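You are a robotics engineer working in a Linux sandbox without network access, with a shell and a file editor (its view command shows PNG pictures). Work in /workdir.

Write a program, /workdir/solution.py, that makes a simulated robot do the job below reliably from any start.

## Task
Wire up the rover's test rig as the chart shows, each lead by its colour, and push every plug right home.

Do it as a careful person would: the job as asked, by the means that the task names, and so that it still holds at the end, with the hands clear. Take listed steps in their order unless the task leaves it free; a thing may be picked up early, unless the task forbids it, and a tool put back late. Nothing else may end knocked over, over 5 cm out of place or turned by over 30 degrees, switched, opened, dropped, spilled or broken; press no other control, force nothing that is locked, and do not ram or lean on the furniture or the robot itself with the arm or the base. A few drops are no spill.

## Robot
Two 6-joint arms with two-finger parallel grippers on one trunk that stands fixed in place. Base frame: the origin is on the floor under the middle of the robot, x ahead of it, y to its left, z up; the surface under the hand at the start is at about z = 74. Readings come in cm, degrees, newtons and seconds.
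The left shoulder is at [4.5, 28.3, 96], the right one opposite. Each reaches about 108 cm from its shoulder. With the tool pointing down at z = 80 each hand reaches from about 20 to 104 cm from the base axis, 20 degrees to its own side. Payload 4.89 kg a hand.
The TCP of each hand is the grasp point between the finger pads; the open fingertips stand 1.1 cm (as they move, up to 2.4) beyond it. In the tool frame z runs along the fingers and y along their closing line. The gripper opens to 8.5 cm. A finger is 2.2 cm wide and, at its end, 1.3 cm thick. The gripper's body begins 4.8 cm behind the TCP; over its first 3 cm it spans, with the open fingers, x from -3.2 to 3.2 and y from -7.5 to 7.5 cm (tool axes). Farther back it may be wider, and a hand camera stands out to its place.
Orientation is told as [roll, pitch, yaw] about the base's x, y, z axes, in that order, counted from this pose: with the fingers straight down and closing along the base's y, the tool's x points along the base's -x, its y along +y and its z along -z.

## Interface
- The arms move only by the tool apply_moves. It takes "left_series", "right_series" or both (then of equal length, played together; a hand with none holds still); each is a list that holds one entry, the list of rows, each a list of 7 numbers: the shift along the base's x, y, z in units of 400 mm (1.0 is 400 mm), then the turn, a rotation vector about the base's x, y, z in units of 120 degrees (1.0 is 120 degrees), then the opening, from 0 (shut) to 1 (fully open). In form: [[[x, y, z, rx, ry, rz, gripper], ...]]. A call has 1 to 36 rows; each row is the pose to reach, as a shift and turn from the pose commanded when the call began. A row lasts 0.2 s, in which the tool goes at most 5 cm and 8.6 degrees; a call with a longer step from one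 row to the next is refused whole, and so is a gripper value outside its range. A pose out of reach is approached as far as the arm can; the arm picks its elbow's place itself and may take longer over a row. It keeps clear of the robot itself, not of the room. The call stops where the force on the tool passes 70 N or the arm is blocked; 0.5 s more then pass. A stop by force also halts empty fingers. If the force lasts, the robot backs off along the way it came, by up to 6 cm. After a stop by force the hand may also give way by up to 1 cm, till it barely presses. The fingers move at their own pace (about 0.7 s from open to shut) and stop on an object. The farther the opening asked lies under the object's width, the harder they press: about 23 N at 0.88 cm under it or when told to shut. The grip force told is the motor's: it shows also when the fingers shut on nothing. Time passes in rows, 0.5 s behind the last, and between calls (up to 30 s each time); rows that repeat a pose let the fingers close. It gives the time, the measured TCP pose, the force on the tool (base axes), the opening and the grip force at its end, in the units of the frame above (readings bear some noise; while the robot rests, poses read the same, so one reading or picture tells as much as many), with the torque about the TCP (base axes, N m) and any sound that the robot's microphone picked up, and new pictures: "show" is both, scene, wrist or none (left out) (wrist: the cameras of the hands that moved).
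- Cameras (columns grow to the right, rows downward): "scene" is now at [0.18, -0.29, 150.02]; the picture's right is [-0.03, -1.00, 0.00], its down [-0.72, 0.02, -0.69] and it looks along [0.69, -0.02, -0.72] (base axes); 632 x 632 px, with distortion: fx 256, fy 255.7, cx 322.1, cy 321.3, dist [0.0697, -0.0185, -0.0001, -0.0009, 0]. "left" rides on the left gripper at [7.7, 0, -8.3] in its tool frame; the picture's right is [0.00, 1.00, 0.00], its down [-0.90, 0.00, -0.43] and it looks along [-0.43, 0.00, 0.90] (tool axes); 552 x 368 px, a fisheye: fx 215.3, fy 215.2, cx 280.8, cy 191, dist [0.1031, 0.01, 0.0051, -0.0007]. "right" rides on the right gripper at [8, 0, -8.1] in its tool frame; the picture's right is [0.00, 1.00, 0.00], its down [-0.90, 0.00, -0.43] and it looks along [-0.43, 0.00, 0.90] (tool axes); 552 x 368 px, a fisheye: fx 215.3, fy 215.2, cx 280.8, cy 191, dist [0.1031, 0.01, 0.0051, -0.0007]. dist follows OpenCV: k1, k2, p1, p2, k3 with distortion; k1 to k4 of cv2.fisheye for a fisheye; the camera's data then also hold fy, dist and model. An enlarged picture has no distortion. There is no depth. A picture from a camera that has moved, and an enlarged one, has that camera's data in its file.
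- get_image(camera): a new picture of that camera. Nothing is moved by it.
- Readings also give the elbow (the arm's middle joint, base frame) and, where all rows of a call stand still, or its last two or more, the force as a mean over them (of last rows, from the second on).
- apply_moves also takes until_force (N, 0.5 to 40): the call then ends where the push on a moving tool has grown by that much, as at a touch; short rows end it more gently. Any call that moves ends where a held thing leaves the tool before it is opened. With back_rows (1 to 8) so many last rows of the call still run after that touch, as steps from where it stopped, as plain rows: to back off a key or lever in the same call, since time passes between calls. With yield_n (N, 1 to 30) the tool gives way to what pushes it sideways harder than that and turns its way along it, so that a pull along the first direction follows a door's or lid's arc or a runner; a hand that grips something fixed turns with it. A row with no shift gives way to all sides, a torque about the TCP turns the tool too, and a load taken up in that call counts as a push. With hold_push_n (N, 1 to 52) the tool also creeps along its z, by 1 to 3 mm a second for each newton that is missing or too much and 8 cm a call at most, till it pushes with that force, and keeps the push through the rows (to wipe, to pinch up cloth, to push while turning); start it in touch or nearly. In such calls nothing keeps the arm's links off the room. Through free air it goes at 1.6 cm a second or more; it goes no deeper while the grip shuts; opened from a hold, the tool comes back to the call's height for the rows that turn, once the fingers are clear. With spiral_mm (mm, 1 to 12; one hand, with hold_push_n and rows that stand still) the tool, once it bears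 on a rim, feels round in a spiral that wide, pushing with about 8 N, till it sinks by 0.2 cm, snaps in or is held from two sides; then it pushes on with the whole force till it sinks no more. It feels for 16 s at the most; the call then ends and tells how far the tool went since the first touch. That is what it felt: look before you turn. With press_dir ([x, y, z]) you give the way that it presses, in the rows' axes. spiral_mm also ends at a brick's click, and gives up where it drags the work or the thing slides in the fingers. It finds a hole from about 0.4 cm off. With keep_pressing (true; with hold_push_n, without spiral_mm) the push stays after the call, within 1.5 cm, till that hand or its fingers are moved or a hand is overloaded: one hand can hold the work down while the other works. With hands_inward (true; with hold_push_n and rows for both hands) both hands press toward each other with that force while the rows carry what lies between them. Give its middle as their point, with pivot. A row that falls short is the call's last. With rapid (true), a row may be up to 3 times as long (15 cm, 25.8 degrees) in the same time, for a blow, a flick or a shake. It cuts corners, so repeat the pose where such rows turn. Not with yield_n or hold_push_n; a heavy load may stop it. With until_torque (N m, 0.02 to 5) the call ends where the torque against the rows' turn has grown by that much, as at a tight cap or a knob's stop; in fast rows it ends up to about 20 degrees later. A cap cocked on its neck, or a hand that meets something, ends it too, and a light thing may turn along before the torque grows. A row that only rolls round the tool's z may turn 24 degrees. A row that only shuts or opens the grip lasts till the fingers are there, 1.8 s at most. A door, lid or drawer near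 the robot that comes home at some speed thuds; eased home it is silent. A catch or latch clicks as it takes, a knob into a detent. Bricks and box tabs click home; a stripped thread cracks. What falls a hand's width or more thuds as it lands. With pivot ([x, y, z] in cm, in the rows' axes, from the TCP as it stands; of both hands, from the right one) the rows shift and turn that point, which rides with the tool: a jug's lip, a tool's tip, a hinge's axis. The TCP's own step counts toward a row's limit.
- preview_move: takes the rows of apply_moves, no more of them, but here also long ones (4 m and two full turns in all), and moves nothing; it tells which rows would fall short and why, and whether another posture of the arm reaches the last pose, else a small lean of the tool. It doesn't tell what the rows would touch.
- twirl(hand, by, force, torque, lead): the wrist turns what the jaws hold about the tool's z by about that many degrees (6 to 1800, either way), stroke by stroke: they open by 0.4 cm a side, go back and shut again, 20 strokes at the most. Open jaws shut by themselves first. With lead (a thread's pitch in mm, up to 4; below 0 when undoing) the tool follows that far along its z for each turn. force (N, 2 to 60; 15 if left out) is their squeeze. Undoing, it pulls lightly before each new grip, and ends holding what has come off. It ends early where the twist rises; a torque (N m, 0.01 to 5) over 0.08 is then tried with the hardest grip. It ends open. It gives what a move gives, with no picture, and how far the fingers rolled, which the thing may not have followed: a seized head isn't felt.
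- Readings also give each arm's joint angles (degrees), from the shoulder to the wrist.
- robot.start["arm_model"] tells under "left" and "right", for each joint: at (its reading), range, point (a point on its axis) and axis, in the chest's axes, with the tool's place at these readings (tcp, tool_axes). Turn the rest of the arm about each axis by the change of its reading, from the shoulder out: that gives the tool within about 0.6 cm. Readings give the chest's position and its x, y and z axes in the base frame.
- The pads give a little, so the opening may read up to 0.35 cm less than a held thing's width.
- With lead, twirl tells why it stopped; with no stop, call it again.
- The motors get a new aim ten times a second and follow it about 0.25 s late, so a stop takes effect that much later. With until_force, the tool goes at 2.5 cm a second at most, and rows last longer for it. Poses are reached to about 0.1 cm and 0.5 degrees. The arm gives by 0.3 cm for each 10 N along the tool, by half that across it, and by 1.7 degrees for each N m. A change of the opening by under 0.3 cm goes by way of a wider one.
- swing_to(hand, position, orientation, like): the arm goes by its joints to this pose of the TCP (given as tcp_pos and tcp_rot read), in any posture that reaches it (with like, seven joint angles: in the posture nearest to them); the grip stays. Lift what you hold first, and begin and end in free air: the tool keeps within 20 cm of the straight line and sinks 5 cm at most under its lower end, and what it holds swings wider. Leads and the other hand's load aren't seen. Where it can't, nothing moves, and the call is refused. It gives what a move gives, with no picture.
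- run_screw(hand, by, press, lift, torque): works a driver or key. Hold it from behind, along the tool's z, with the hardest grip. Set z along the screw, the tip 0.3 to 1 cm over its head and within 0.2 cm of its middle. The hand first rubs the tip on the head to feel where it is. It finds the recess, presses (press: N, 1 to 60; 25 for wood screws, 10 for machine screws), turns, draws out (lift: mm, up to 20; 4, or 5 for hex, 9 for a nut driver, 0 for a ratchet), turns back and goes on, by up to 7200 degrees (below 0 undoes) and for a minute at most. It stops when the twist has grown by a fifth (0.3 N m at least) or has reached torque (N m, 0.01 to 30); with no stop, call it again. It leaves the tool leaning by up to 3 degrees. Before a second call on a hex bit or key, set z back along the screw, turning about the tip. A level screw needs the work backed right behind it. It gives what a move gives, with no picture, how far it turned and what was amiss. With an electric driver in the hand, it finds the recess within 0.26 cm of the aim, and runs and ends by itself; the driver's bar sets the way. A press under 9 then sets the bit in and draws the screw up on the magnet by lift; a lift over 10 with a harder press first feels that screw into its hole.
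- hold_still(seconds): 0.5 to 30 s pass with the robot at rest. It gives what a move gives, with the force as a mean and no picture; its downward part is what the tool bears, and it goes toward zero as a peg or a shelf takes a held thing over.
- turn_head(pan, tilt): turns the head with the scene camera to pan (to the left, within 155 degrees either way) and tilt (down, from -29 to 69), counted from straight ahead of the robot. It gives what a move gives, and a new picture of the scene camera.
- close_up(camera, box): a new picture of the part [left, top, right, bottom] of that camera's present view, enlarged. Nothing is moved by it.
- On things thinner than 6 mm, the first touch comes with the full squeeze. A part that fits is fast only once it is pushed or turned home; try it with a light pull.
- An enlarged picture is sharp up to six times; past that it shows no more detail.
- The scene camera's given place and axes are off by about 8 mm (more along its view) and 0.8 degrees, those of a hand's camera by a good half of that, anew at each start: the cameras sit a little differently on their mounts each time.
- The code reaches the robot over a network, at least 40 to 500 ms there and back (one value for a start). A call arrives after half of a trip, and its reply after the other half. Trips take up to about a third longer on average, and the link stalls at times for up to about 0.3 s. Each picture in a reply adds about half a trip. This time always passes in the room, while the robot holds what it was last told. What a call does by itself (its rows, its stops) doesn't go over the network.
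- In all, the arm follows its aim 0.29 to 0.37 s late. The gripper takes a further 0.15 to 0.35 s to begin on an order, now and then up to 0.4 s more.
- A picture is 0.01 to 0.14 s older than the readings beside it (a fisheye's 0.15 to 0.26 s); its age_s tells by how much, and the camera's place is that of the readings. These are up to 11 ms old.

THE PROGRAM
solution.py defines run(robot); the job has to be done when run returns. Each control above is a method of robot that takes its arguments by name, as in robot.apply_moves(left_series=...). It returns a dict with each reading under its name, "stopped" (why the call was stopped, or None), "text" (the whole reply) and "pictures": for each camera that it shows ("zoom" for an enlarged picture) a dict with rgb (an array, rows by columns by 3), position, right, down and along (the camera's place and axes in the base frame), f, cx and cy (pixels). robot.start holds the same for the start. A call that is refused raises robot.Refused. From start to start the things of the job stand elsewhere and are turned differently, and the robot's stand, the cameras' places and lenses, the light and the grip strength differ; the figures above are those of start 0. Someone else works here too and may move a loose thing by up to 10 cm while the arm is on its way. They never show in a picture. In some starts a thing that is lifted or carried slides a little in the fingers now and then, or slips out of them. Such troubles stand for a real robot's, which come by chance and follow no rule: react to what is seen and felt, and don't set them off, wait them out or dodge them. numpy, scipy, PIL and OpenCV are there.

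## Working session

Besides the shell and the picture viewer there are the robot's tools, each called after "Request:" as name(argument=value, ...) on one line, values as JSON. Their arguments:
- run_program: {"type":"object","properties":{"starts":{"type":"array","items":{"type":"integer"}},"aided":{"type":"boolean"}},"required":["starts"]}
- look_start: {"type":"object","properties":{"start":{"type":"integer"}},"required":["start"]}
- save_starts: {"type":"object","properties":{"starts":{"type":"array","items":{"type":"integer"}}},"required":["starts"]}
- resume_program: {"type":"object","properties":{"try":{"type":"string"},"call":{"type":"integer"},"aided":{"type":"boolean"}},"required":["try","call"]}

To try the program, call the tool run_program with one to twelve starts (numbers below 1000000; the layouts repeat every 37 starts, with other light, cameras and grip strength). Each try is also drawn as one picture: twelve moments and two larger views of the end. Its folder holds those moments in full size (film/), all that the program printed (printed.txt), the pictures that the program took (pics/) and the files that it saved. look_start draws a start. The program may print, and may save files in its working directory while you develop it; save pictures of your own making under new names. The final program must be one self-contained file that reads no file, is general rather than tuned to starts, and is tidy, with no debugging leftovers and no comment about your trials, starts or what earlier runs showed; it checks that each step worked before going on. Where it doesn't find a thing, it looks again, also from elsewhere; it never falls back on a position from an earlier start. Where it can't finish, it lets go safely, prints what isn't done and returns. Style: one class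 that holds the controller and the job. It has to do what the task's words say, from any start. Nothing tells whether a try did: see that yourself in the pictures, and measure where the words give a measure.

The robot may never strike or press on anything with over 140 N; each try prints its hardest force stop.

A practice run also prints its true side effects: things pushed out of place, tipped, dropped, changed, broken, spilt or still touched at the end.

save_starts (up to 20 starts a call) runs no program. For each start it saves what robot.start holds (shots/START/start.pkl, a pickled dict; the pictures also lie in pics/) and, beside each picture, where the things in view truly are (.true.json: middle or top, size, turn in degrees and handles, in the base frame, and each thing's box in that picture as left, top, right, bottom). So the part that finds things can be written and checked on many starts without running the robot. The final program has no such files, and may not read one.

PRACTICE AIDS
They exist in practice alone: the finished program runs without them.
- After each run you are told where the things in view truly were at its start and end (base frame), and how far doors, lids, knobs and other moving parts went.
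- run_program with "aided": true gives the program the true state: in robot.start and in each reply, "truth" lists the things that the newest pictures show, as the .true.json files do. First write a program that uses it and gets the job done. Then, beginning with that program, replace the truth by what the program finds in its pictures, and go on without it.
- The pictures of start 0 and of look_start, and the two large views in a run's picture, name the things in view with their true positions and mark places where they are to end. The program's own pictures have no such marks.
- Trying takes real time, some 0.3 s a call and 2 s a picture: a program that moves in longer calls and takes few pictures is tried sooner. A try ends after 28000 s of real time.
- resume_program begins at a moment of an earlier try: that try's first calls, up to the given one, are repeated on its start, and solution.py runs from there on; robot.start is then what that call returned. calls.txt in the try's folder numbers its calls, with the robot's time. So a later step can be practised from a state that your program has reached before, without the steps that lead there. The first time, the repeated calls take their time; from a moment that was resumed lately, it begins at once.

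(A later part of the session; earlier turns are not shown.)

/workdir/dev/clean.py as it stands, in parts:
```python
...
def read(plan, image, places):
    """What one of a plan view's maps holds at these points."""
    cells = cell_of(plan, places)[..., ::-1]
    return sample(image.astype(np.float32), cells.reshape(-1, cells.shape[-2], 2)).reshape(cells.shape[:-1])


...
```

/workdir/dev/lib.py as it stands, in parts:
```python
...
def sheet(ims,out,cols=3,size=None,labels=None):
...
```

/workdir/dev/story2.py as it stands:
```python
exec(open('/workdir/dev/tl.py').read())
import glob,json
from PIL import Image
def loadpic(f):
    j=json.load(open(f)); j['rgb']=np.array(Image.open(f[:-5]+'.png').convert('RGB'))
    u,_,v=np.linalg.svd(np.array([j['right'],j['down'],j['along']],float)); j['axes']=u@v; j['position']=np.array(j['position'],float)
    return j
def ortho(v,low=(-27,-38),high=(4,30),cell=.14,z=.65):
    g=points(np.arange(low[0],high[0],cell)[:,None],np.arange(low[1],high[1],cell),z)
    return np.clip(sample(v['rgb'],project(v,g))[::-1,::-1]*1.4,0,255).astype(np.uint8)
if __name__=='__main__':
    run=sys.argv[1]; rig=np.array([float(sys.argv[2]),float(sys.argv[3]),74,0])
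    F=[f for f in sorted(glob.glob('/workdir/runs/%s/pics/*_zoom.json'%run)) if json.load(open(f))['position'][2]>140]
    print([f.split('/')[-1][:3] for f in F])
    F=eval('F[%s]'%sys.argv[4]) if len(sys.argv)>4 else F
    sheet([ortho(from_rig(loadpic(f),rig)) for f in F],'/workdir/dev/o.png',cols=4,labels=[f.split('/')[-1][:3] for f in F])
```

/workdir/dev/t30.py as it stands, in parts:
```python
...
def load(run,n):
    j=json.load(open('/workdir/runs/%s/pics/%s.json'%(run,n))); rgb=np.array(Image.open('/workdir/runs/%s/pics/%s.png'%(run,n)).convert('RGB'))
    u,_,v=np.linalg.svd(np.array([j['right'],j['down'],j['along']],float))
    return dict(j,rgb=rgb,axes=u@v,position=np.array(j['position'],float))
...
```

Request:
run_program(starts=[32,33,34,35,36,7001,7010,7020,7030,7040,7050,7060], aided=false)

```text
start 32: the program ran to its end; ended at 856 s after 410 calls; force stops 0; side effects: none; picture: runs/042_start32/film.png
truly, at the start (base frame, cm): white lead middle [62.4, 19.0, 74.3]; white plug middle [74.4, 14.6, 74.6], turned -123.0 degrees; white plug middle [71.4, 9.9, 74.6], turned -123.0 degrees; blue lead middle [57.4, 29.8, 74.3]; blue plug middle [70.2, 30.7, 74.6], turned -98.0 degrees; blue plug middle [69.3, 25.2, 74.6], turned -98.0 degrees; yellow lead middle [62.3, -9.4, 74.3]; yellow plug middle [74.3, -4.8, 74.6], turned -81.0 degrees; yellow plug middle [75.2, -10.3, 74.6], turned -81.0 degrees; green lead middle [58.5, 1.8, 74.3]; green plug middle [71.1, 4.6, 74.6], turned -90.0 degrees; green plug middle [71.1, -1.0, 74.6], turned -90.0 degrees; red lead middle [53.6, -22.7, 74.3]; red plug middle [65.1, -17.1, 74.6], turned -77.0 degrees; red plug middle [66.4, -22.5, 74.6], turned -77.0 degrees
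truly, at the end (base frame, cm): white lead middle [66.2, 19.8, 75.3]; white plug middle [77.9, 29.0, 76.8], turned -90.0 degrees; white plug middle [77.9, 14.1, 76.8], turned -90.0 degrees; blue lead middle [65.8, 16.8, 75.5]; blue plug middle [77.9, 21.0, 76.8], turned -90.0 degrees; blue plug middle [77.9, 10.3, 76.8], turned -90.0 degrees; yellow lead middle [66.2, -1.8, 75.3]; yellow plug middle [78.1, 6.5, 76.8], turned -90.0 degrees; yellow plug middle [78.1, -8.0, 76.8], turned -90.0 degrees; green lead middle [66.5, -5.4, 75.4]; green plug middle [78.1, 2.7, 76.8], turned -90.0 degrees; green plug middle [78.1, -16.0, 76.8], turned -90.0 degrees; red lead middle [66.9, -12.5, 75.4]; red plug middle [78.0, -1.1, 76.8], turned -90.0 degrees; red plug middle [78.0, -24.0, 76.8], turned -90.0 degrees
All ten plugs are home.

start 33: the program ran to its end; ended at 985 s after 446 calls; force stops 0; side effects: none; picture: runs/042_start33/film.png
truly, at the start (base frame, cm): white lead middle [69.1, 16.1, 74.3]; white plug middle [81.6, 18.7, 74.6], turned -91.0 degrees; white plug middle [81.5, 13.1, 74.6], turned -91.0 degrees; blue lead middle [73.1, 34.3, 74.3]; blue plug middle [85.6, 31.7, 74.6], turned -114.0 degrees; blue plug middle [83.3, 26.6, 74.6], turned -114.0 degrees; yellow lead middle [65.8, -12.8, 74.3]; yellow plug middle [75.6, -4.3, 74.6], turned -62.0 degrees; yellow plug middle [78.2, -9.3, 74.6], turned -62.0 degrees; green lead middle [71.0, 2.6, 74.3]; green plug middle [83.8, 4.4, 74.6], turned -95.0 degrees; green plug middle [83.4, -1.2, 74.6], turned -95.0 degrees; red lead middle [64.5, -23.4, 74.3]; red plug middle [76.9, -20.3, 74.6], turned -89.0 degrees; red plug middle [77.0, -25.9, 74.6], turned -89.0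 degrees
truly, at the end (base frame, cm): white lead middle [76.2, 19.9, 75.3]; white plug middle [87.9, 29.0, 76.8], turned -90.0 degrees; white plug middle [87.9, 14.1, 76.8], turned -90.0 degrees; blue lead middle [75.8, 16.9, 75.5]; blue plug middle [87.9, 21.0, 76.8], turned -90.0 degrees; blue plug middle [87.9, 10.3, 76.8], turned -90.0 degrees; yellow lead middle [76.1, -1.8, 75.3]; yellow plug middle [88.1, 6.5, 76.8], turned -90.0 degrees; yellow plug middle [88.1, -8.0, 76.8], turned -90.0 degrees; green lead middle [76.5, -5.2, 75.4]; green plug middle [88.2, 2.7, 76.8], turned -90.0 degrees; green plug middle [88.1, -16.0, 76.8], turned -90.0 degrees; red lead middle [76.9, -12.5, 75.4]; red plug middle [88.0, -1.1, 76.8], turned -90.0 degrees; red plug middle [88.0, -24.0, 76.8], turned -90.0 degrees
All ten plugs are home.

start 34: the program ran to its end; ended at 944 s after 385 calls; force stops 0; side effects: none; picture: runs/042_start34/film.png
truly, at the start (base frame, cm): white lead middle [51.5, 8.0, 74.3]; white plug middle [64.2, 7.7, 74.6], turned -104.0 degrees; white plug middle [62.8, 2.2, 74.6], turned -104.0 degrees; blue lead middle [56.3, 21.4, 74.3]; blue plug middle [68.9, 23.4, 74.6], turned -94.0 degrees; blue plug middle [68.6, 17.8, 74.6], turned -94.0 degrees; yellow lead middle [45.4, -9.1, 74.2]; yellow plug middle [58.2, -7.5, 74.6], turned -95.0 degrees; yellow plug middle [57.7, -13.0, 74.6], turned -95.0 degrees; green lead middle [54.9, -10.0, 74.7]; green plug middle [67.1, -6.2, 74.6], turned -86.0 degrees; green plug middle [67.5, -11.7, 74.6], turned -86.0 degrees; red lead middle [51.3, -31.6, 74.3]; red plug middle [64.0, -31.2, 74.6], turned -101.0 degrees; red plug middle [63.0, -36.7, 74.6], turned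 -101.0 degrees; wiring chart middle [98.9, -7.8, 87.3], turned -88.0 degrees
truly, at the end (base frame, cm): white lead middle [61.0, 11.4, 75.3]; white plug middle [72.9, 19.0, 76.8], turned -90.0 degrees; white plug middle [72.9, 4.1, 76.8], turned -90.0 degrees; blue lead middle [60.7, 5.4, 75.4]; blue plug middle [72.9, 11.0, 76.8], turned -90.0 degrees; blue plug middle [72.9, 0.3, 76.8], turned -90.0 degrees; yellow lead middle [61.0, -10.3, 75.3]; yellow plug middle [73.1, -3.4, 76.8], turned -90.0 degrees; yellow plug middle [73.2, -18.0, 76.8], turned -90.0 degrees; green lead middle [61.3, -17.0, 75.6]; green plug middle [73.2, -7.3, 76.8], turned -90.0 degrees; green plug middle [73.2, -26.0, 76.8], turned -90.0 degrees; red lead middle [61.9, -22.4, 75.5]; red plug middle [73.0, -11.1, 76.8], turned -90.0 degrees; red plug middle [73.0, -34.0, 76.8], turned -90.0 degrees
All ten plugs are home.

start 35: the program ran to its end; ended at 911 s after 435 calls; force stops 0; side effects: none; picture: runs/042_start35/film.png
truly, at the start (base frame, cm): white lead middle [61.5, 21.0, 74.3]; white plug middle [73.7, 24.8, 74.6], turned -85.0 degrees; white plug middle [74.1, 19.2, 74.6], turned -85.0 degrees; blue lead middle [64.4, 34.2, 74.3]; blue plug middle [76.1, 39.5, 74.6], turned -78.0 degrees; blue plug middle [77.2, 34.0, 74.6], turned -78.0 degrees; yellow lead middle [62.8, -4.8, 74.3]; yellow plug middle [75.5, -2.8, 74.6], turned -94.0 degrees; yellow plug middle [75.2, -8.4, 74.6], turned -94.0 degrees; green lead middle [66.8, 6.3, 74.3]; green plug middle [78.2, 12.5, 74.6], turned -74.0 degrees; green plug middle [79.7, 7.1, 74.6], turned -74.0 degrees; red lead middle [59.9, -16.0, 74.3]; red plug middle [72.7, -15.3,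 74.6], turned -100.0 degrees; red plug middle [71.7, -20.9, 74.6], turned -100.0 degrees
truly, at the end (base frame, cm): white lead middle [71.1, 25.1, 75.3]; white plug middle [82.9, 34.0, 76.8], turned -90.0 degrees; white plug middle [82.9, 19.1, 76.8], turned -90.0 degrees; blue lead middle [70.9, 22.1, 75.5]; blue plug middle [82.9, 26.0, 76.8], turned -90.0 degrees; blue plug middle [82.9, 15.3, 76.8], turned -90.0 degrees; yellow lead middle [71.2, 3.2, 75.3]; yellow plug middle [83.1, 11.5, 76.8], turned -90.0 degrees; yellow plug middle [83.1, -3.0, 76.8], turned -90.0 degrees; green lead middle [71.5, -0.5, 75.4]; green plug middle [83.1, 7.7, 76.8], turned -90.0 degrees; green plug middle [83.1, -11.0, 76.8], turned -90.0 degrees; red lead middle [71.8, -7.5, 75.4]; red plug middle [83.0, 3.9, 76.8], turned -90.0 degrees; red plug middle [83.0, -19.0, 76.8], turned -90.0 degrees
All ten plugs are home.

start 36: the program ran to its end; ended at 1194 s after 467 calls; force stops 0; side effects: none; picture: runs/042_start36/film.png
truly, at the start (base frame, cm): white lead middle [71.7, 17.5, 74.4]; white plug middle [84.4, 17.7, 74.6], turned -100.0 degrees; white plug middle [83.4, 12.3, 74.6], turned -101.0 degrees; blue lead middle [69.7, 20.4, 74.5]; blue plug middle [80.7, 27.7, 74.6], turned -68.0 degrees; blue plug middle [81.3, 23.7, 74.6], turned -65.0 degrees; yellow lead middle [63.7, -11.3, 74.3]; yellow plug middle [75.6, -4.4, 74.6], turned -71.0 degrees; yellow plug middle [75.4, -9.8, 74.6], turned -63.0 degrees; green lead middle [70.4, -0.9, 74.3]; green plug middle [81.9, 3.5, 74.6], turned -70.0 degrees; green plug middle [83.7, -1.8, 74.6], turned -70.0 degrees; red lead middle [68.1, -17.8, 74.4]; red plug middle [80.6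, -15.2, 74.6], turned -88.0 degrees; red plug middle [80.6, -20.8, 74.6], turned -92.0 degrees
truly, at the end (base frame, cm): white lead middle [76.0, 21.8, 75.3]; white plug middle [87.9, 29.0, 76.8], turned -90.0 degrees; white plug middle [87.9, 14.1, 76.8], turned -90.0 degrees; blue lead middle [75.7, 15.1, 75.3]; blue plug middle [87.9, 21.0, 76.8], turned -90.0 degrees; blue plug middle [87.9, 10.3, 76.8], turned -90.0 degrees; yellow lead middle [77.0, -2.1, 75.2]; yellow plug middle [88.1, 6.5, 76.8], turned -90.0 degrees; yellow plug middle [88.1, -8.0, 76.8], turned -90.0 degrees; green lead middle [78.0, -3.7, 75.1]; green plug middle [88.1, 2.7, 76.8], turned -90.0 degrees; green plug middle [88.1, -16.0, 76.8], turned -90.0 degrees; red lead middle [77.0, -11.5, 75.7]; red plug middle [88.0, -1.1, 76.8], turned -90.0 degrees; red plug middle [88.0, -24.0, 76.8], turned -90.0 degrees
All ten plugs are home.

start 7001: the program ran to its end; ended at 952 s after 452 calls; force stops 0; side effects: none; picture: runs/042_start7001/film.png
truly, at the start (base frame, cm): white lead middle [60.3, 21.9, 74.3]; white plug middle [73.1, 22.1, 74.6], turned -101.0 degrees; white plug middle [72.0, 16.6, 74.6], turned -101.0 degrees; blue lead middle [60.9, 33.6, 74.3]; blue plug middle [73.6, 32.1, 74.6], turned -109.0 degrees; blue plug middle [71.8, 26.8, 74.6], turned -109.0 degrees; yellow lead middle [62.0, 2.3, 74.3]; yellow plug middle [74.5, -1.1, 74.6], turned -118.0 degrees; yellow plug middle [71.9, -6.1, 74.6], turned -118.0 degrees; green lead middle [59.2, 10.7, 74.3]; green plug middle [72.2, 10.3, 74.6], turned -104.0 degrees; green plug middle [70.8, 4.9, 74.6], turned -104.0 degrees; red lead middle [58.3, -15.6, 74.3]; red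 plug middle [71.1, -16.4, 74.6], turned -106.0 degrees; red plug middle [69.5, -21.8, 74.6], turned -106.0 degrees
truly, at the end (base frame, cm): white lead middle [66.2, 24.8, 75.3]; white plug middle [77.9, 34.0, 76.8], turned -90.0 degrees; white plug middle [77.9, 19.1, 76.8], turned -90.0 degrees; blue lead middle [65.8, 21.8, 75.4]; blue plug middle [77.9, 26.0, 76.8], turned -90.0 degrees; blue plug middle [77.9, 15.3, 76.8], turned -90.0 degrees; yellow lead middle [66.1, 3.3, 75.3]; yellow plug middle [78.1, 11.5, 76.8], turned -90.0 degrees; yellow plug middle [78.1, -3.0, 76.8], turned -90.0 degrees; green lead middle [66.5, -0.3, 75.4]; green plug middle [78.1, 7.7, 76.8], turned -90.0 degrees; green plug middle [78.1, -11.0, 76.8], turned -90.0 degrees; red lead middle [66.8, -7.5, 75.4]; red plug middle [78.0, 3.9, 76.8], turned -90.0 degrees; red plug middle [78.0, -19.0, 76.8], turned -90.0 degrees
All ten plugs are home.

start 7010: the program ran to its end; ended at 1026 s after 450 calls; force stops 0; side effects: none; picture: runs/042_start7010/film.png
truly, at the start (base frame, cm): white lead middle [59.7, 13.1, 74.3]; white plug middle [71.1, 18.9, 74.6], turned -76.0 degrees; white plug middle [72.5, 13.5, 74.6], turned -76.0 degrees; blue lead middle [62.7, 33.1, 74.3]; blue plug middle [75.3, 34.7, 74.6], turned -96.0 degrees; blue plug middle [74.8, 29.1, 74.6], turned -96.0 degrees; yellow lead middle [56.1, -8.5, 74.4]; yellow plug middle [68.7, -5.6, 74.6], turned -87.0 degrees; yellow plug middle [68.7, -11.0, 74.7], turned -92.0 degrees; green lead middle [62.1, 0.0, 74.3]; green plug middle [72.5, 7.7, 74.6], turned -66.0 degrees; green plug middle [74.8, 2.6, 74.6], turned -66.0 degrees; red lead middle [60.8, -15.5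, 74.4]; red plug middle [73.3, -15.5, 74.6], turned -100.0 degrees; red plug middle [72.5, -21.1, 74.6], turned -101.0 degrees
truly, at the end (base frame, cm): white lead middle [66.1, 20.1, 75.3]; white plug middle [77.9, 29.0, 76.8], turned -90.0 degrees; white plug middle [77.9, 14.1, 76.8], turned -90.0 degrees; blue lead middle [65.9, 17.1, 75.5]; blue plug middle [77.9, 21.0, 76.8], turned -90.0 degrees; blue plug middle [77.9, 10.3, 76.8], turned -90.0 degrees; yellow lead middle [67.0, -1.8, 75.5]; yellow plug middle [78.1, 6.5, 76.8], turned -90.0 degrees; yellow plug middle [78.1, -8.0, 76.8], turned -90.0 degrees; green lead middle [66.3, -6.0, 75.4]; green plug middle [78.1, 2.7, 76.8], turned -90.0 degrees; green plug middle [78.1, -16.0, 76.8], turned -90.0 degrees; red lead middle [66.9, -11.8, 75.4]; red plug middle [78.0, -1.1, 76.8], turned -90.0 degrees; red plug middle [78.0, -24.0, 76.8], turned -90.0 degrees
All ten plugs are home.

start 7020: the program ran to its end; ended at 870 s after 417 calls; force stops 0; side effects: none; picture: runs/042_start7020/film.png
truly, at the start (base frame, cm): white lead middle [56.2, 4.1, 74.4]; white plug middle [68.6, 1.3, 74.6], turned -118.0 degrees; white plug middle [66.1, -4.0, 74.7], turned -114.0 degrees; blue lead middle [61.5, 3.4, 74.4]; blue plug middle [70.9, 11.8, 74.6], turned -64.0 degrees; blue plug middle [73.9, 6.9, 74.6], turned -60.0 degrees; yellow lead middle [55.8, -25.3, 74.3]; yellow plug middle [68.2, -21.6, 74.6], turned -86.0 degrees; yellow plug middle [68.6, -27.2, 74.6], turned -86.0 degrees; green lead middle [59.1, -10.5, 74.3]; green plug middle [72.0, -10.3, 74.6], turned -101.0 degrees; green plug middle [70.9, -15.8, 74.6], turned -101.0 degrees; red lead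 middle [50.2, -32.7, 74.2]; red plug middle [63.0, -33.1, 74.6], turned -104.0 degrees; red plug middle [61.6, -38.5, 74.6], turned -104.0 degrees
truly, at the end (base frame, cm): white lead middle [66.2, 4.8, 75.3]; white plug middle [77.9, 14.0, 76.7], turned -90.0 degrees; white plug middle [78.0, -0.9, 76.8], turned -90.0 degrees; blue lead middle [65.8, 1.8, 75.2]; blue plug middle [77.9, 6.0, 76.8], turned -90.0 degrees; blue plug middle [77.9, -4.6, 76.8], turned -90.0 degrees; yellow lead middle [66.2, -16.8, 75.3]; yellow plug middle [78.2, -8.5, 76.8], turned -90.0 degrees; yellow plug middle [78.2, -23.0, 76.8], turned -90.0 degrees; green lead middle [66.5, -20.4, 75.4]; green plug middle [78.2, -12.2, 76.8], turned -90.0 degrees; green plug middle [78.2, -31.0, 76.8], turned -90.0 degrees; red lead middle [66.9, -27.4, 75.4]; red plug middle [78.0, -16.1, 76.8], turned -90.0 degrees; red plug middle [78.0, -39.0, 76.8], turned -90.0 degrees
All ten plugs are home.

start 7030: the program ran to its end; ended at 831 s after 427 calls; force stops 0; side effects: none; picture: runs/042_start7030/film.png
truly, at the start (base frame, cm): white lead middle [64.0, 4.8, 74.3]; white plug middle [75.2, 10.8, 74.6], turned -75.0 degrees; white plug middle [76.7, 5.4, 74.6], turned -75.0 degrees; blue lead middle [58.8, 17.6, 74.3]; blue plug middle [70.7, 22.2, 74.6], turned -82.0 degrees; blue plug middle [71.5, 16.6, 74.6], turned -82.0 degrees; yellow lead middle [62.9, -18.2, 74.3]; yellow plug middle [74.4, -12.3, 74.6], turned -76.0 degrees; yellow plug middle [75.8, -17.8, 74.6], turned -76.0 degrees; green lead middle [63.9, -5.0, 74.3]; green plug middle [75.9, -0.1, 74.6], turned -81.0 degrees; green plug middle [76.9, -5.7, 74.6], turned -81.0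 degrees; red lead middle [64.9, -31.2, 74.3]; red plug middle [75.4, -24.0, 74.6], turned -68.0 degrees; red plug middle [77.5, -29.2, 74.6], turned -68.0 degrees
truly, at the end (base frame, cm): white lead middle [71.2, 14.7, 75.3]; white plug middle [83.0, 24.0, 76.8], turned -90.0 degrees; white plug middle [82.9, 9.1, 76.8], turned -90.0 degrees; blue lead middle [70.8, 11.7, 75.4]; blue plug middle [83.0, 16.0, 76.8], turned -90.0 degrees; blue plug middle [82.9, 5.3, 76.8], turned -90.0 degrees; yellow lead middle [71.2, -6.8, 75.3]; yellow plug middle [83.1, 1.5, 76.8], turned -90.0 degrees; yellow plug middle [83.1, -13.0, 76.8], turned -90.0 degrees; green lead middle [71.6, -10.4, 75.4]; green plug middle [83.1, -2.3, 76.8], turned -90.0 degrees; green plug middle [83.1, -21.0, 76.8], turned -90.0 degrees; red lead middle [71.8, -17.4, 75.4]; red plug middle [83.0, -6.1, 76.8], turned -90.0 degrees; red plug middle [83.0, -29.0, 76.8], turned -91.0 degrees
All ten plugs are home.

start 7040: the program ran to its end; ended at 869 s after 422 calls; force stops 0; side effects: none; picture: runs/042_start7040/film.png
truly, at the start (base frame, cm): white lead middle [68.9, -4.4, 74.3]; white plug middle [79.8, 2.1, 74.6], turned -72.0 degrees; white plug middle [81.6, -3.2, 74.6], turned -72.0 degrees; blue lead middle [68.9, 17.5, 74.3]; blue plug middle [81.5, 19.3, 74.6], turned -95.0 degrees; blue plug middle [81.0, 13.7, 74.6], turned -95.0 degrees; yellow lead middle [60.9, -12.2, 74.3]; yellow plug middle [73.8, -13.2, 74.6], turned -107.0 degrees; yellow plug middle [72.1, -18.5, 74.7], turned -107.0 degrees; green lead middle [72.7, -18.5, 74.3]; green plug middle [85.2, -15.1, 74.6], turned -87.0 degrees; green plug middle [85.4, -20.7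, 74.6], turned -87.0 degrees; red lead middle [59.8, -30.7, 74.2]; red plug middle [71.4, -25.2, 74.6], turned -77.0 degrees; red plug middle [72.6, -30.7, 74.6], turned -77.0 degrees
truly, at the end (base frame, cm): white lead middle [76.1, 5.5, 75.2]; white plug middle [87.9, 14.0, 76.8], turned -90.0 degrees; white plug middle [87.9, -0.8, 76.8], turned -90.0 degrees; blue lead middle [75.9, 2.4, 75.5]; blue plug middle [87.9, 6.0, 76.8], turned -90.0 degrees; blue plug middle [87.9, -4.6, 76.9], turned -90.0 degrees; yellow lead middle [76.0, -15.4, 75.3]; yellow plug middle [88.2, -8.4, 76.8], turned -90.0 degrees; yellow plug middle [88.2, -22.9, 76.8], turned -90.0 degrees; green lead middle [76.3, -21.9, 75.3]; green plug middle [88.2, -12.2, 76.8], turned -90.0 degrees; green plug middle [88.2, -31.0, 76.8], turned -90.0 degrees; red lead middle [76.9, -27.3, 75.4]; red plug middle [88.0, -16.1, 76.8], turned -90.0 degrees; red plug middle [88.0, -39.0, 76.8], turned -90.0 degrees
All ten plugs are home.

start 7050: the program ran to its end; ended at 1003 s after 485 calls; force stops 0; side effects: none; picture: runs/042_start7050/film.png
truly, at the start (base frame, cm): white lead middle [56.4, 17.3, 74.3]; white plug middle [68.9, 19.3, 74.6], turned -94.0 degrees; white plug middle [68.6, 13.7, 74.6], turned -94.0 degrees; blue lead middle [59.9, 29.7, 74.3]; blue plug middle [72.5, 31.3, 74.6], turned -95.0 degrees; blue plug middle [72.0, 25.7, 74.6], turned -95.0 degrees; yellow lead middle [59.7, -14.8, 74.4]; yellow plug middle [68.6, -5.5, 74.6], turned -59.0 degrees; yellow plug middle [71.7, -10.2, 74.6], turned -56.0 degrees; green lead middle [55.0, 3.0, 74.3]; green plug middle [67.6, 6.0, 74.6], turned -89.0 degrees; green plug middle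 [67.7, 0.4, 74.6], turned -89.0 degrees; red lead middle [52.5, -16.1, 74.4]; red plug middle [65.6, -16.7, 74.6], turned -100.0 degrees; red plug middle [63.6, -21.7, 74.7], turned -103.0 degrees
truly, at the end (base frame, cm): white lead middle [66.2, 19.7, 75.3]; white plug middle [77.9, 29.0, 76.8], turned -90.0 degrees; white plug middle [77.9, 14.1, 76.8], turned -90.0 degrees; blue lead middle [65.8, 16.7, 75.4]; blue plug middle [77.9, 21.0, 76.8], turned -90.0 degrees; blue plug middle [78.0, 10.3, 76.8], turned -90.0 degrees; yellow lead middle [66.3, -2.3, 75.4]; yellow plug middle [78.1, 6.5, 76.8], turned -90.0 degrees; yellow plug middle [78.1, -8.0, 76.8], turned -90.0 degrees; green lead middle [66.4, -5.5, 75.5]; green plug middle [78.1, 2.7, 76.8], turned -90.0 degrees; green plug middle [78.1, -16.0, 76.8], turned -90.0 degrees; red lead middle [67.0, -12.8, 75.3]; red plug middle [78.0, -1.1, 76.8], turned -90.0 degrees; red plug middle [78.0, -24.0, 76.8], turned -90.0 degrees
All ten plugs are home.

start 7060: the program ran to its end; ended at 868 s after 360 calls; force stops 0; side effects: none; picture: runs/042_start7060/film.png
truly, at the start (base frame, cm): white lead middle [64.9, 3.5, 74.3]; white plug middle [77.5, 2.6, 74.6], turned -109.0 degrees; white plug middle [75.7, -2.7, 74.6], turned -109.0 degrees; blue lead middle [54.8, 4.3, 74.2]; blue plug middle [65.9, 10.6, 74.6], turned -73.0 degrees; blue plug middle [67.5, 5.2, 74.6], turned -73.0 degrees; yellow lead middle [65.8, -16.6, 74.4]; yellow plug middle [77.3, -22.1, 74.6], turned -122.0 degrees; yellow plug middle [74.2, -26.5, 74.6], turned -130.0 degrees; green lead middle [63.9, -11.1, 74.4]; green plug middle [77.0, -11.5, 74.6], turned -96.0 degrees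; green plug middle [75.6, -15.5, 74.7], turned -96.0 degrees; red lead middle [57.8, -35.0, 74.3]; red plug middle [70.4, -33.0, 74.6], turned -94.0 degrees; red plug middle [70.0, -38.6, 74.6], turned -94.0 degrees
truly, at the end (base frame, cm): white lead middle [71.3, 4.9, 75.3]; white plug middle [82.9, 14.0, 76.8], turned -90.0 degrees; white plug middle [82.9, -0.9, 76.8], turned -90.0 degrees; blue lead middle [70.7, 1.3, 75.4]; blue plug middle [82.9, 6.0, 76.8], turned -90.0 degrees; blue plug middle [82.9, -4.7, 76.8], turned -90.0 degrees; yellow lead middle [71.0, -15.4, 75.2]; yellow plug middle [83.1, -8.5, 76.8], turned -90.0 degrees; yellow plug middle [83.1, -23.0, 76.8], turned -90.0 degrees; green lead middle [71.3, -21.8, 75.4]; green plug middle [83.1, -12.3, 76.8], turned -90.0 degrees; green plug middle [83.1, -31.0, 76.8], turned -90.0 degrees; red lead middle [71.9, -27.5, 75.4]; red plug middle [83.0, -16.1, 76.8], turned -90.0 degrees; red plug middle [83.0, -39.0, 76.7], turned -90.0 degrees
All ten plugs are home.
```

```bash
cd /workdir/dev; cat first.py; ls ../runs/042_start32 ../runs/042_start32/film; ls ../runs/042_start32/pics | head -20; ls ../runs/042_start32/pics | wc -l
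```

```text
exec(open('/workdir/dev/story2.py').read().split("if __name__")[0])
import re
runs=sorted(glob.glob('/workdir/runs/031_*'))
ims=[];lab=[]
for r in runs:
    F=[f for f in sorted(glob.glob(r+'/pics/*_zoom.json')) if json.load(open(f))['position'][2]>140]
    v=loadpic(F[1]); im=np.clip(v['rgb']*1.3,0,255).astype(np.uint8); h=im.shape[0]
    ims.append(im[:int(h*.76)]); lab.append(r[-2:])
sheet(ims,'o.png',cols=3,labels=lab)
../runs/042_start32:
calls.txt
film
film.png
pics
printed.txt
solution.py

../runs/042_start32/film:
00_0s.png
01_37s.png
02_63s.png
03_105s.png
04_152s.png
05_191s.png
06_269s.png
07_344s.png
08_478s.png
09_665s.png
10_744s.png
11_856s.png
000_left.json
000_left.png
000_right.json
000_right.png
000_scene.json
000_scene.png
003_scene.json
003_scene.png
005_left.json
005_left.png
008_zoom.json
008_zoom.png
010_zoom.json
010_zoom.png
013_zoom.json
013_zoom.png
015_zoom.json
015_zoom.png
018_zoom.json
018_zoom.png
170
```

View /workdir/runs/042_start36/film.png

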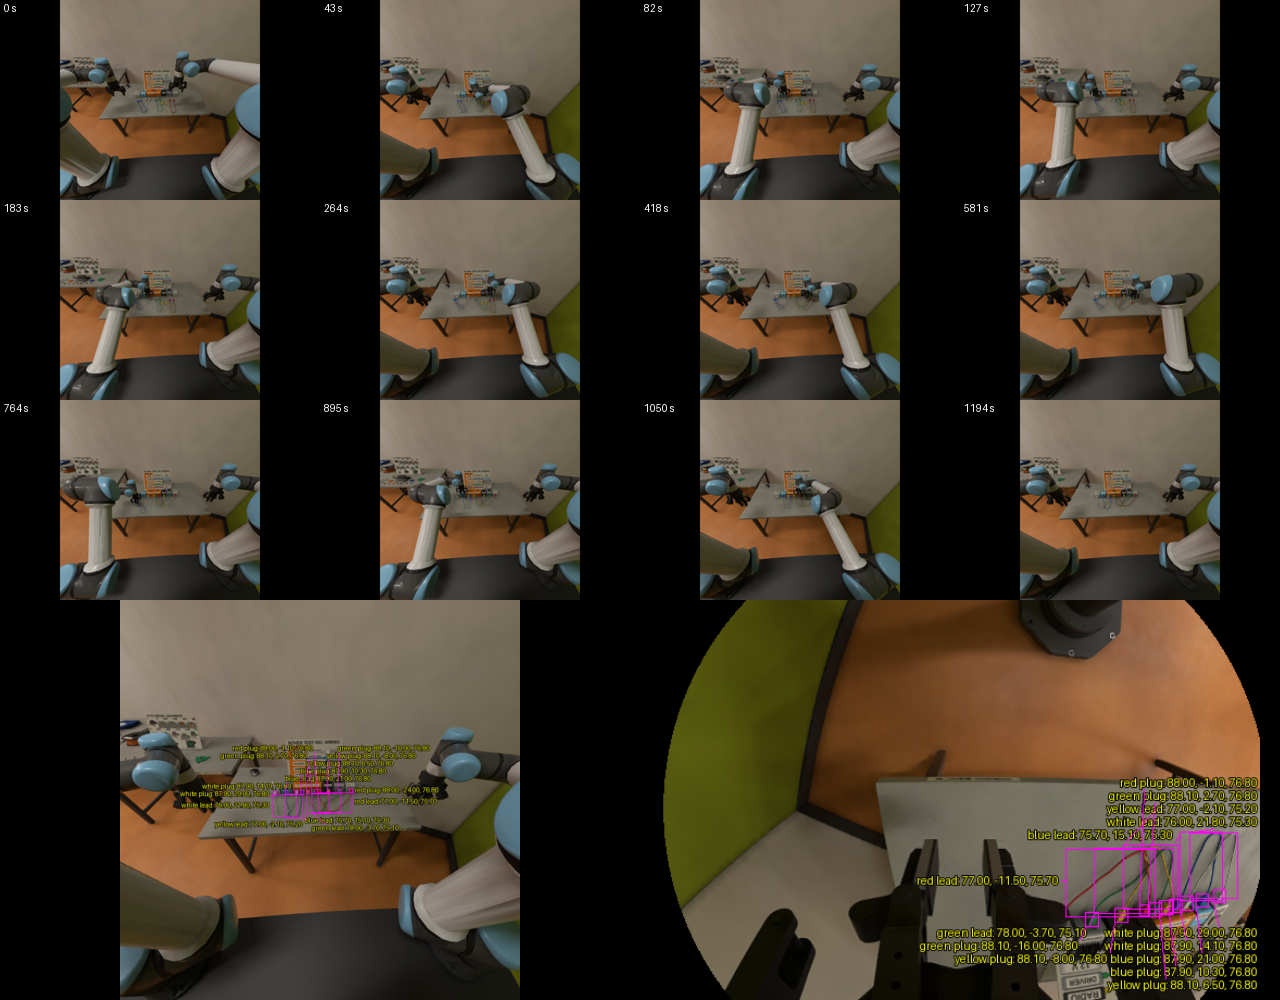

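```bash
cd /workdir/dev; cat > firstlast.py <<'EOF'
import sys
exec(open('/workdir/dev/story2.py').read().split("if __name__")[0])
runs=sorted(glob.glob('/workdir/runs/%s_*'%sys.argv[1]))
for name,k,frac in (('o_first.png',1,.62),('o_last.png',-1,1.0)):
    ims=[];lab=[]
    for r in runs:
        F=[f for f in sorted(glob.glob(r+'/pics/*_zoom.json')) if json.load(open(f))['position'][2]>140]
        v=loadpic(F[k]); im=np.clip(v['rgb']*1.3,0,255).astype(np.uint8); h=im.shape[0]
        ims.append(im[:int(h*frac)] if k==1 else im[int(h*.3):int(h*.9)]); lab.append(r.split('start')[-1])
    sheet(ims,name,cols=3,labels=lab)
EOF
python3 firstlast.py 042; python3 -c "
from PIL import Image
for n in ('o_first.png','o_last.png'): print(Image.open(n).size)"
```

```text
(1896, 1564)
(1896, 1516)
```

View /workdir/dev/o_first.png

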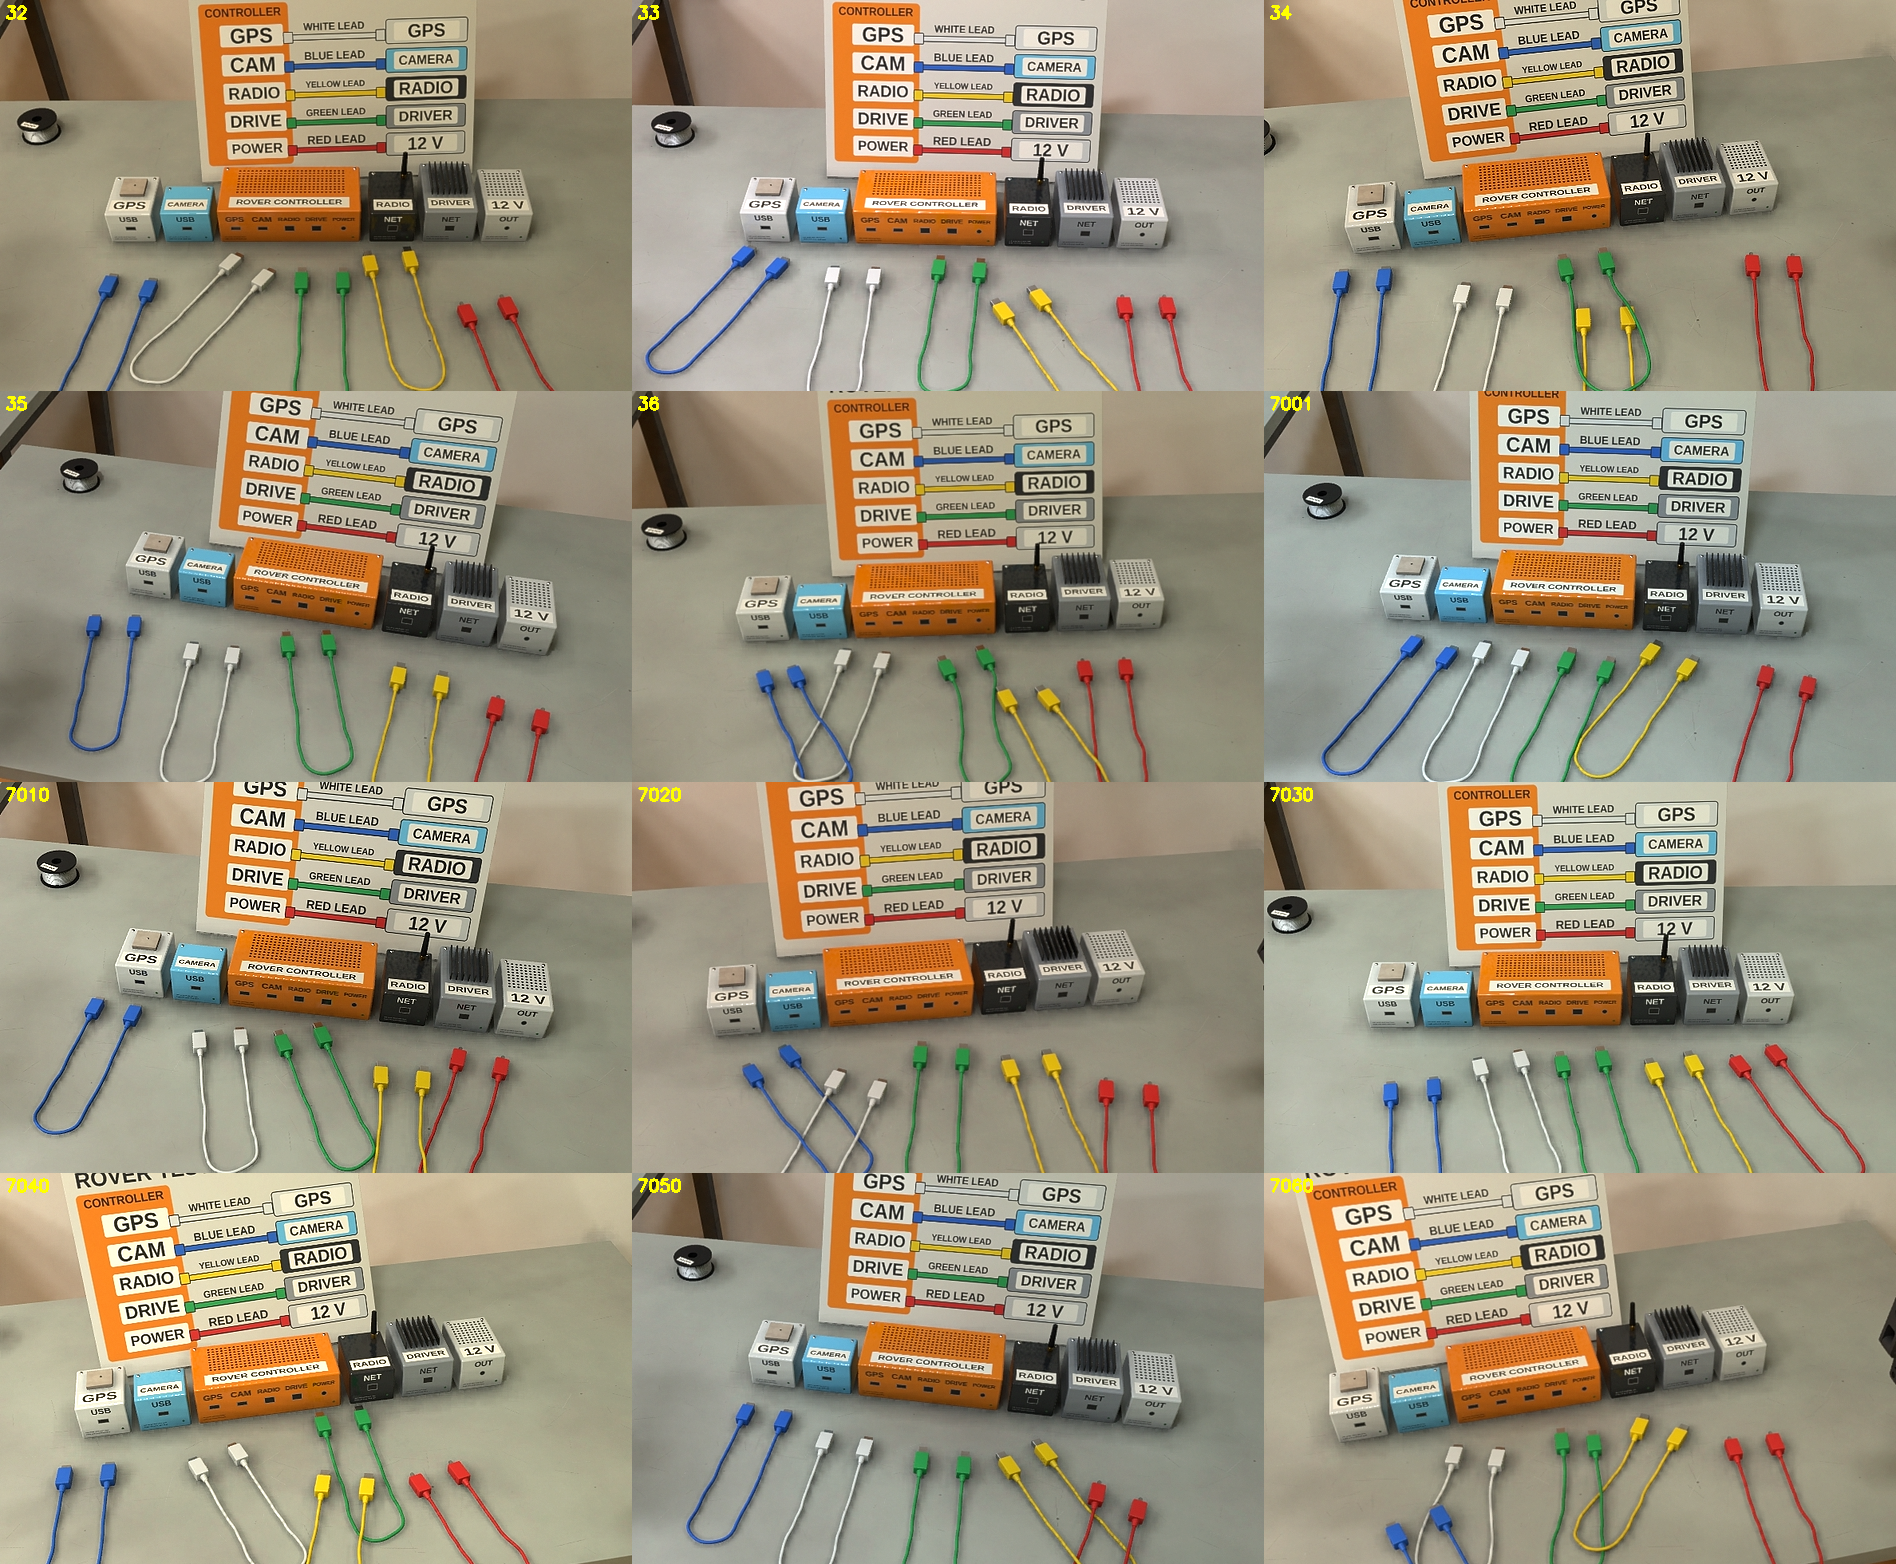

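View /workdir/dev/o_last.png

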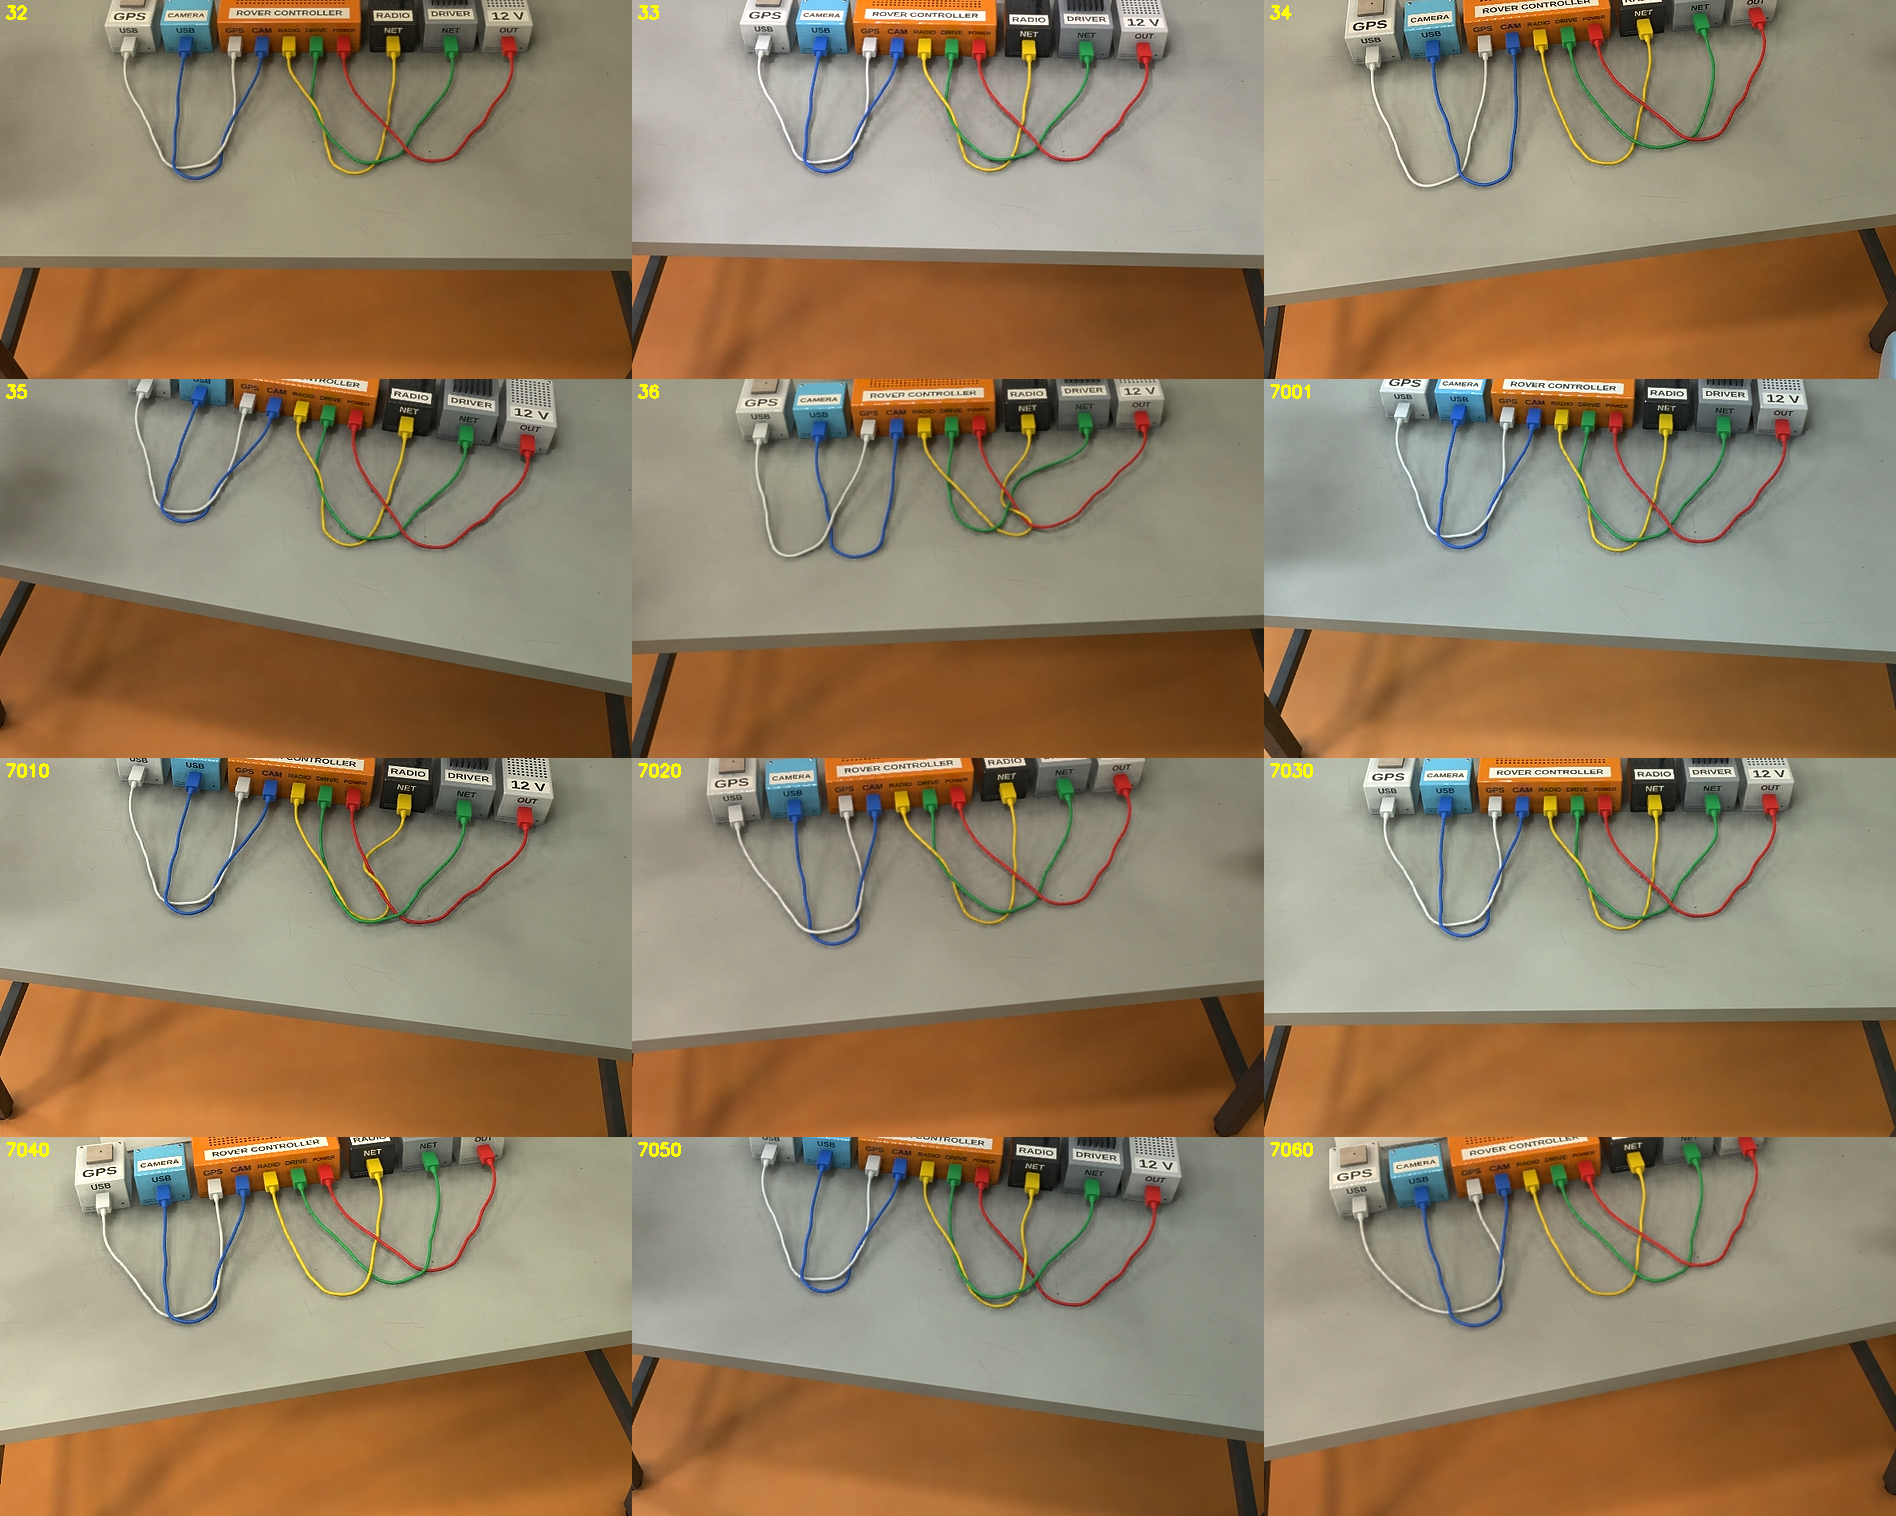

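```bash
cd /workdir/runs; head -30 042_start36/calls.txt | cut -c1-220; echo ...; cat 042_*/calls.txt | sed -E 's/^[0-9 ]+//; s/[-0-9.]+/N/g' | cut -c1-140 | sort | uniq -c | sort -rn | head -30; cat 042_*/printed.txt; for d in 042_*; do cmp $d/solution.py ../solution.py; done
```

```text
1 1.8 s apply_moves
2 4.5 s apply_moves
3 5.0 s get_image
4 9.8 s apply_moves
5 10.3 s get_image
6 13.5 s apply_moves
7 14.0 s close_up
8 18.8 s apply_moves
9 19.3 s close_up
10 22.7 s apply_moves
11 23.2 s close_up
12 26.3 s apply_moves
13 26.8 s close_up
14 29.8 s apply_moves
15 30.3 s close_up
16 33.3 s apply_moves
17 33.8 s close_up
18 37.5 s apply_moves
19 43.2 s apply_moves
20 43.6 s close_up
21 48.1 s apply_moves
22 48.6 s close_up
23 51.6 s apply_moves
24 52.1 s close_up
25 55.3 s apply_moves
26 55.9 s close_up
27 59.0 s apply_moves
28 59.4 s close_up
29 62.6 s apply_moves
30 63.1 s close_up
...
   4133 N s apply_moves
    999 N s close_up
     24 N s get_image
All ten plugs are home.
All ten plugs are home.
All ten plugs are home.
All ten plugs are home.
All ten plugs are home.
All ten plugs are home.
All ten plugs are home.
All ten plugs are home.
All ten plugs are home.
All ten plugs are home.
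All ten plugs are home.
All ten plugs are home.
```

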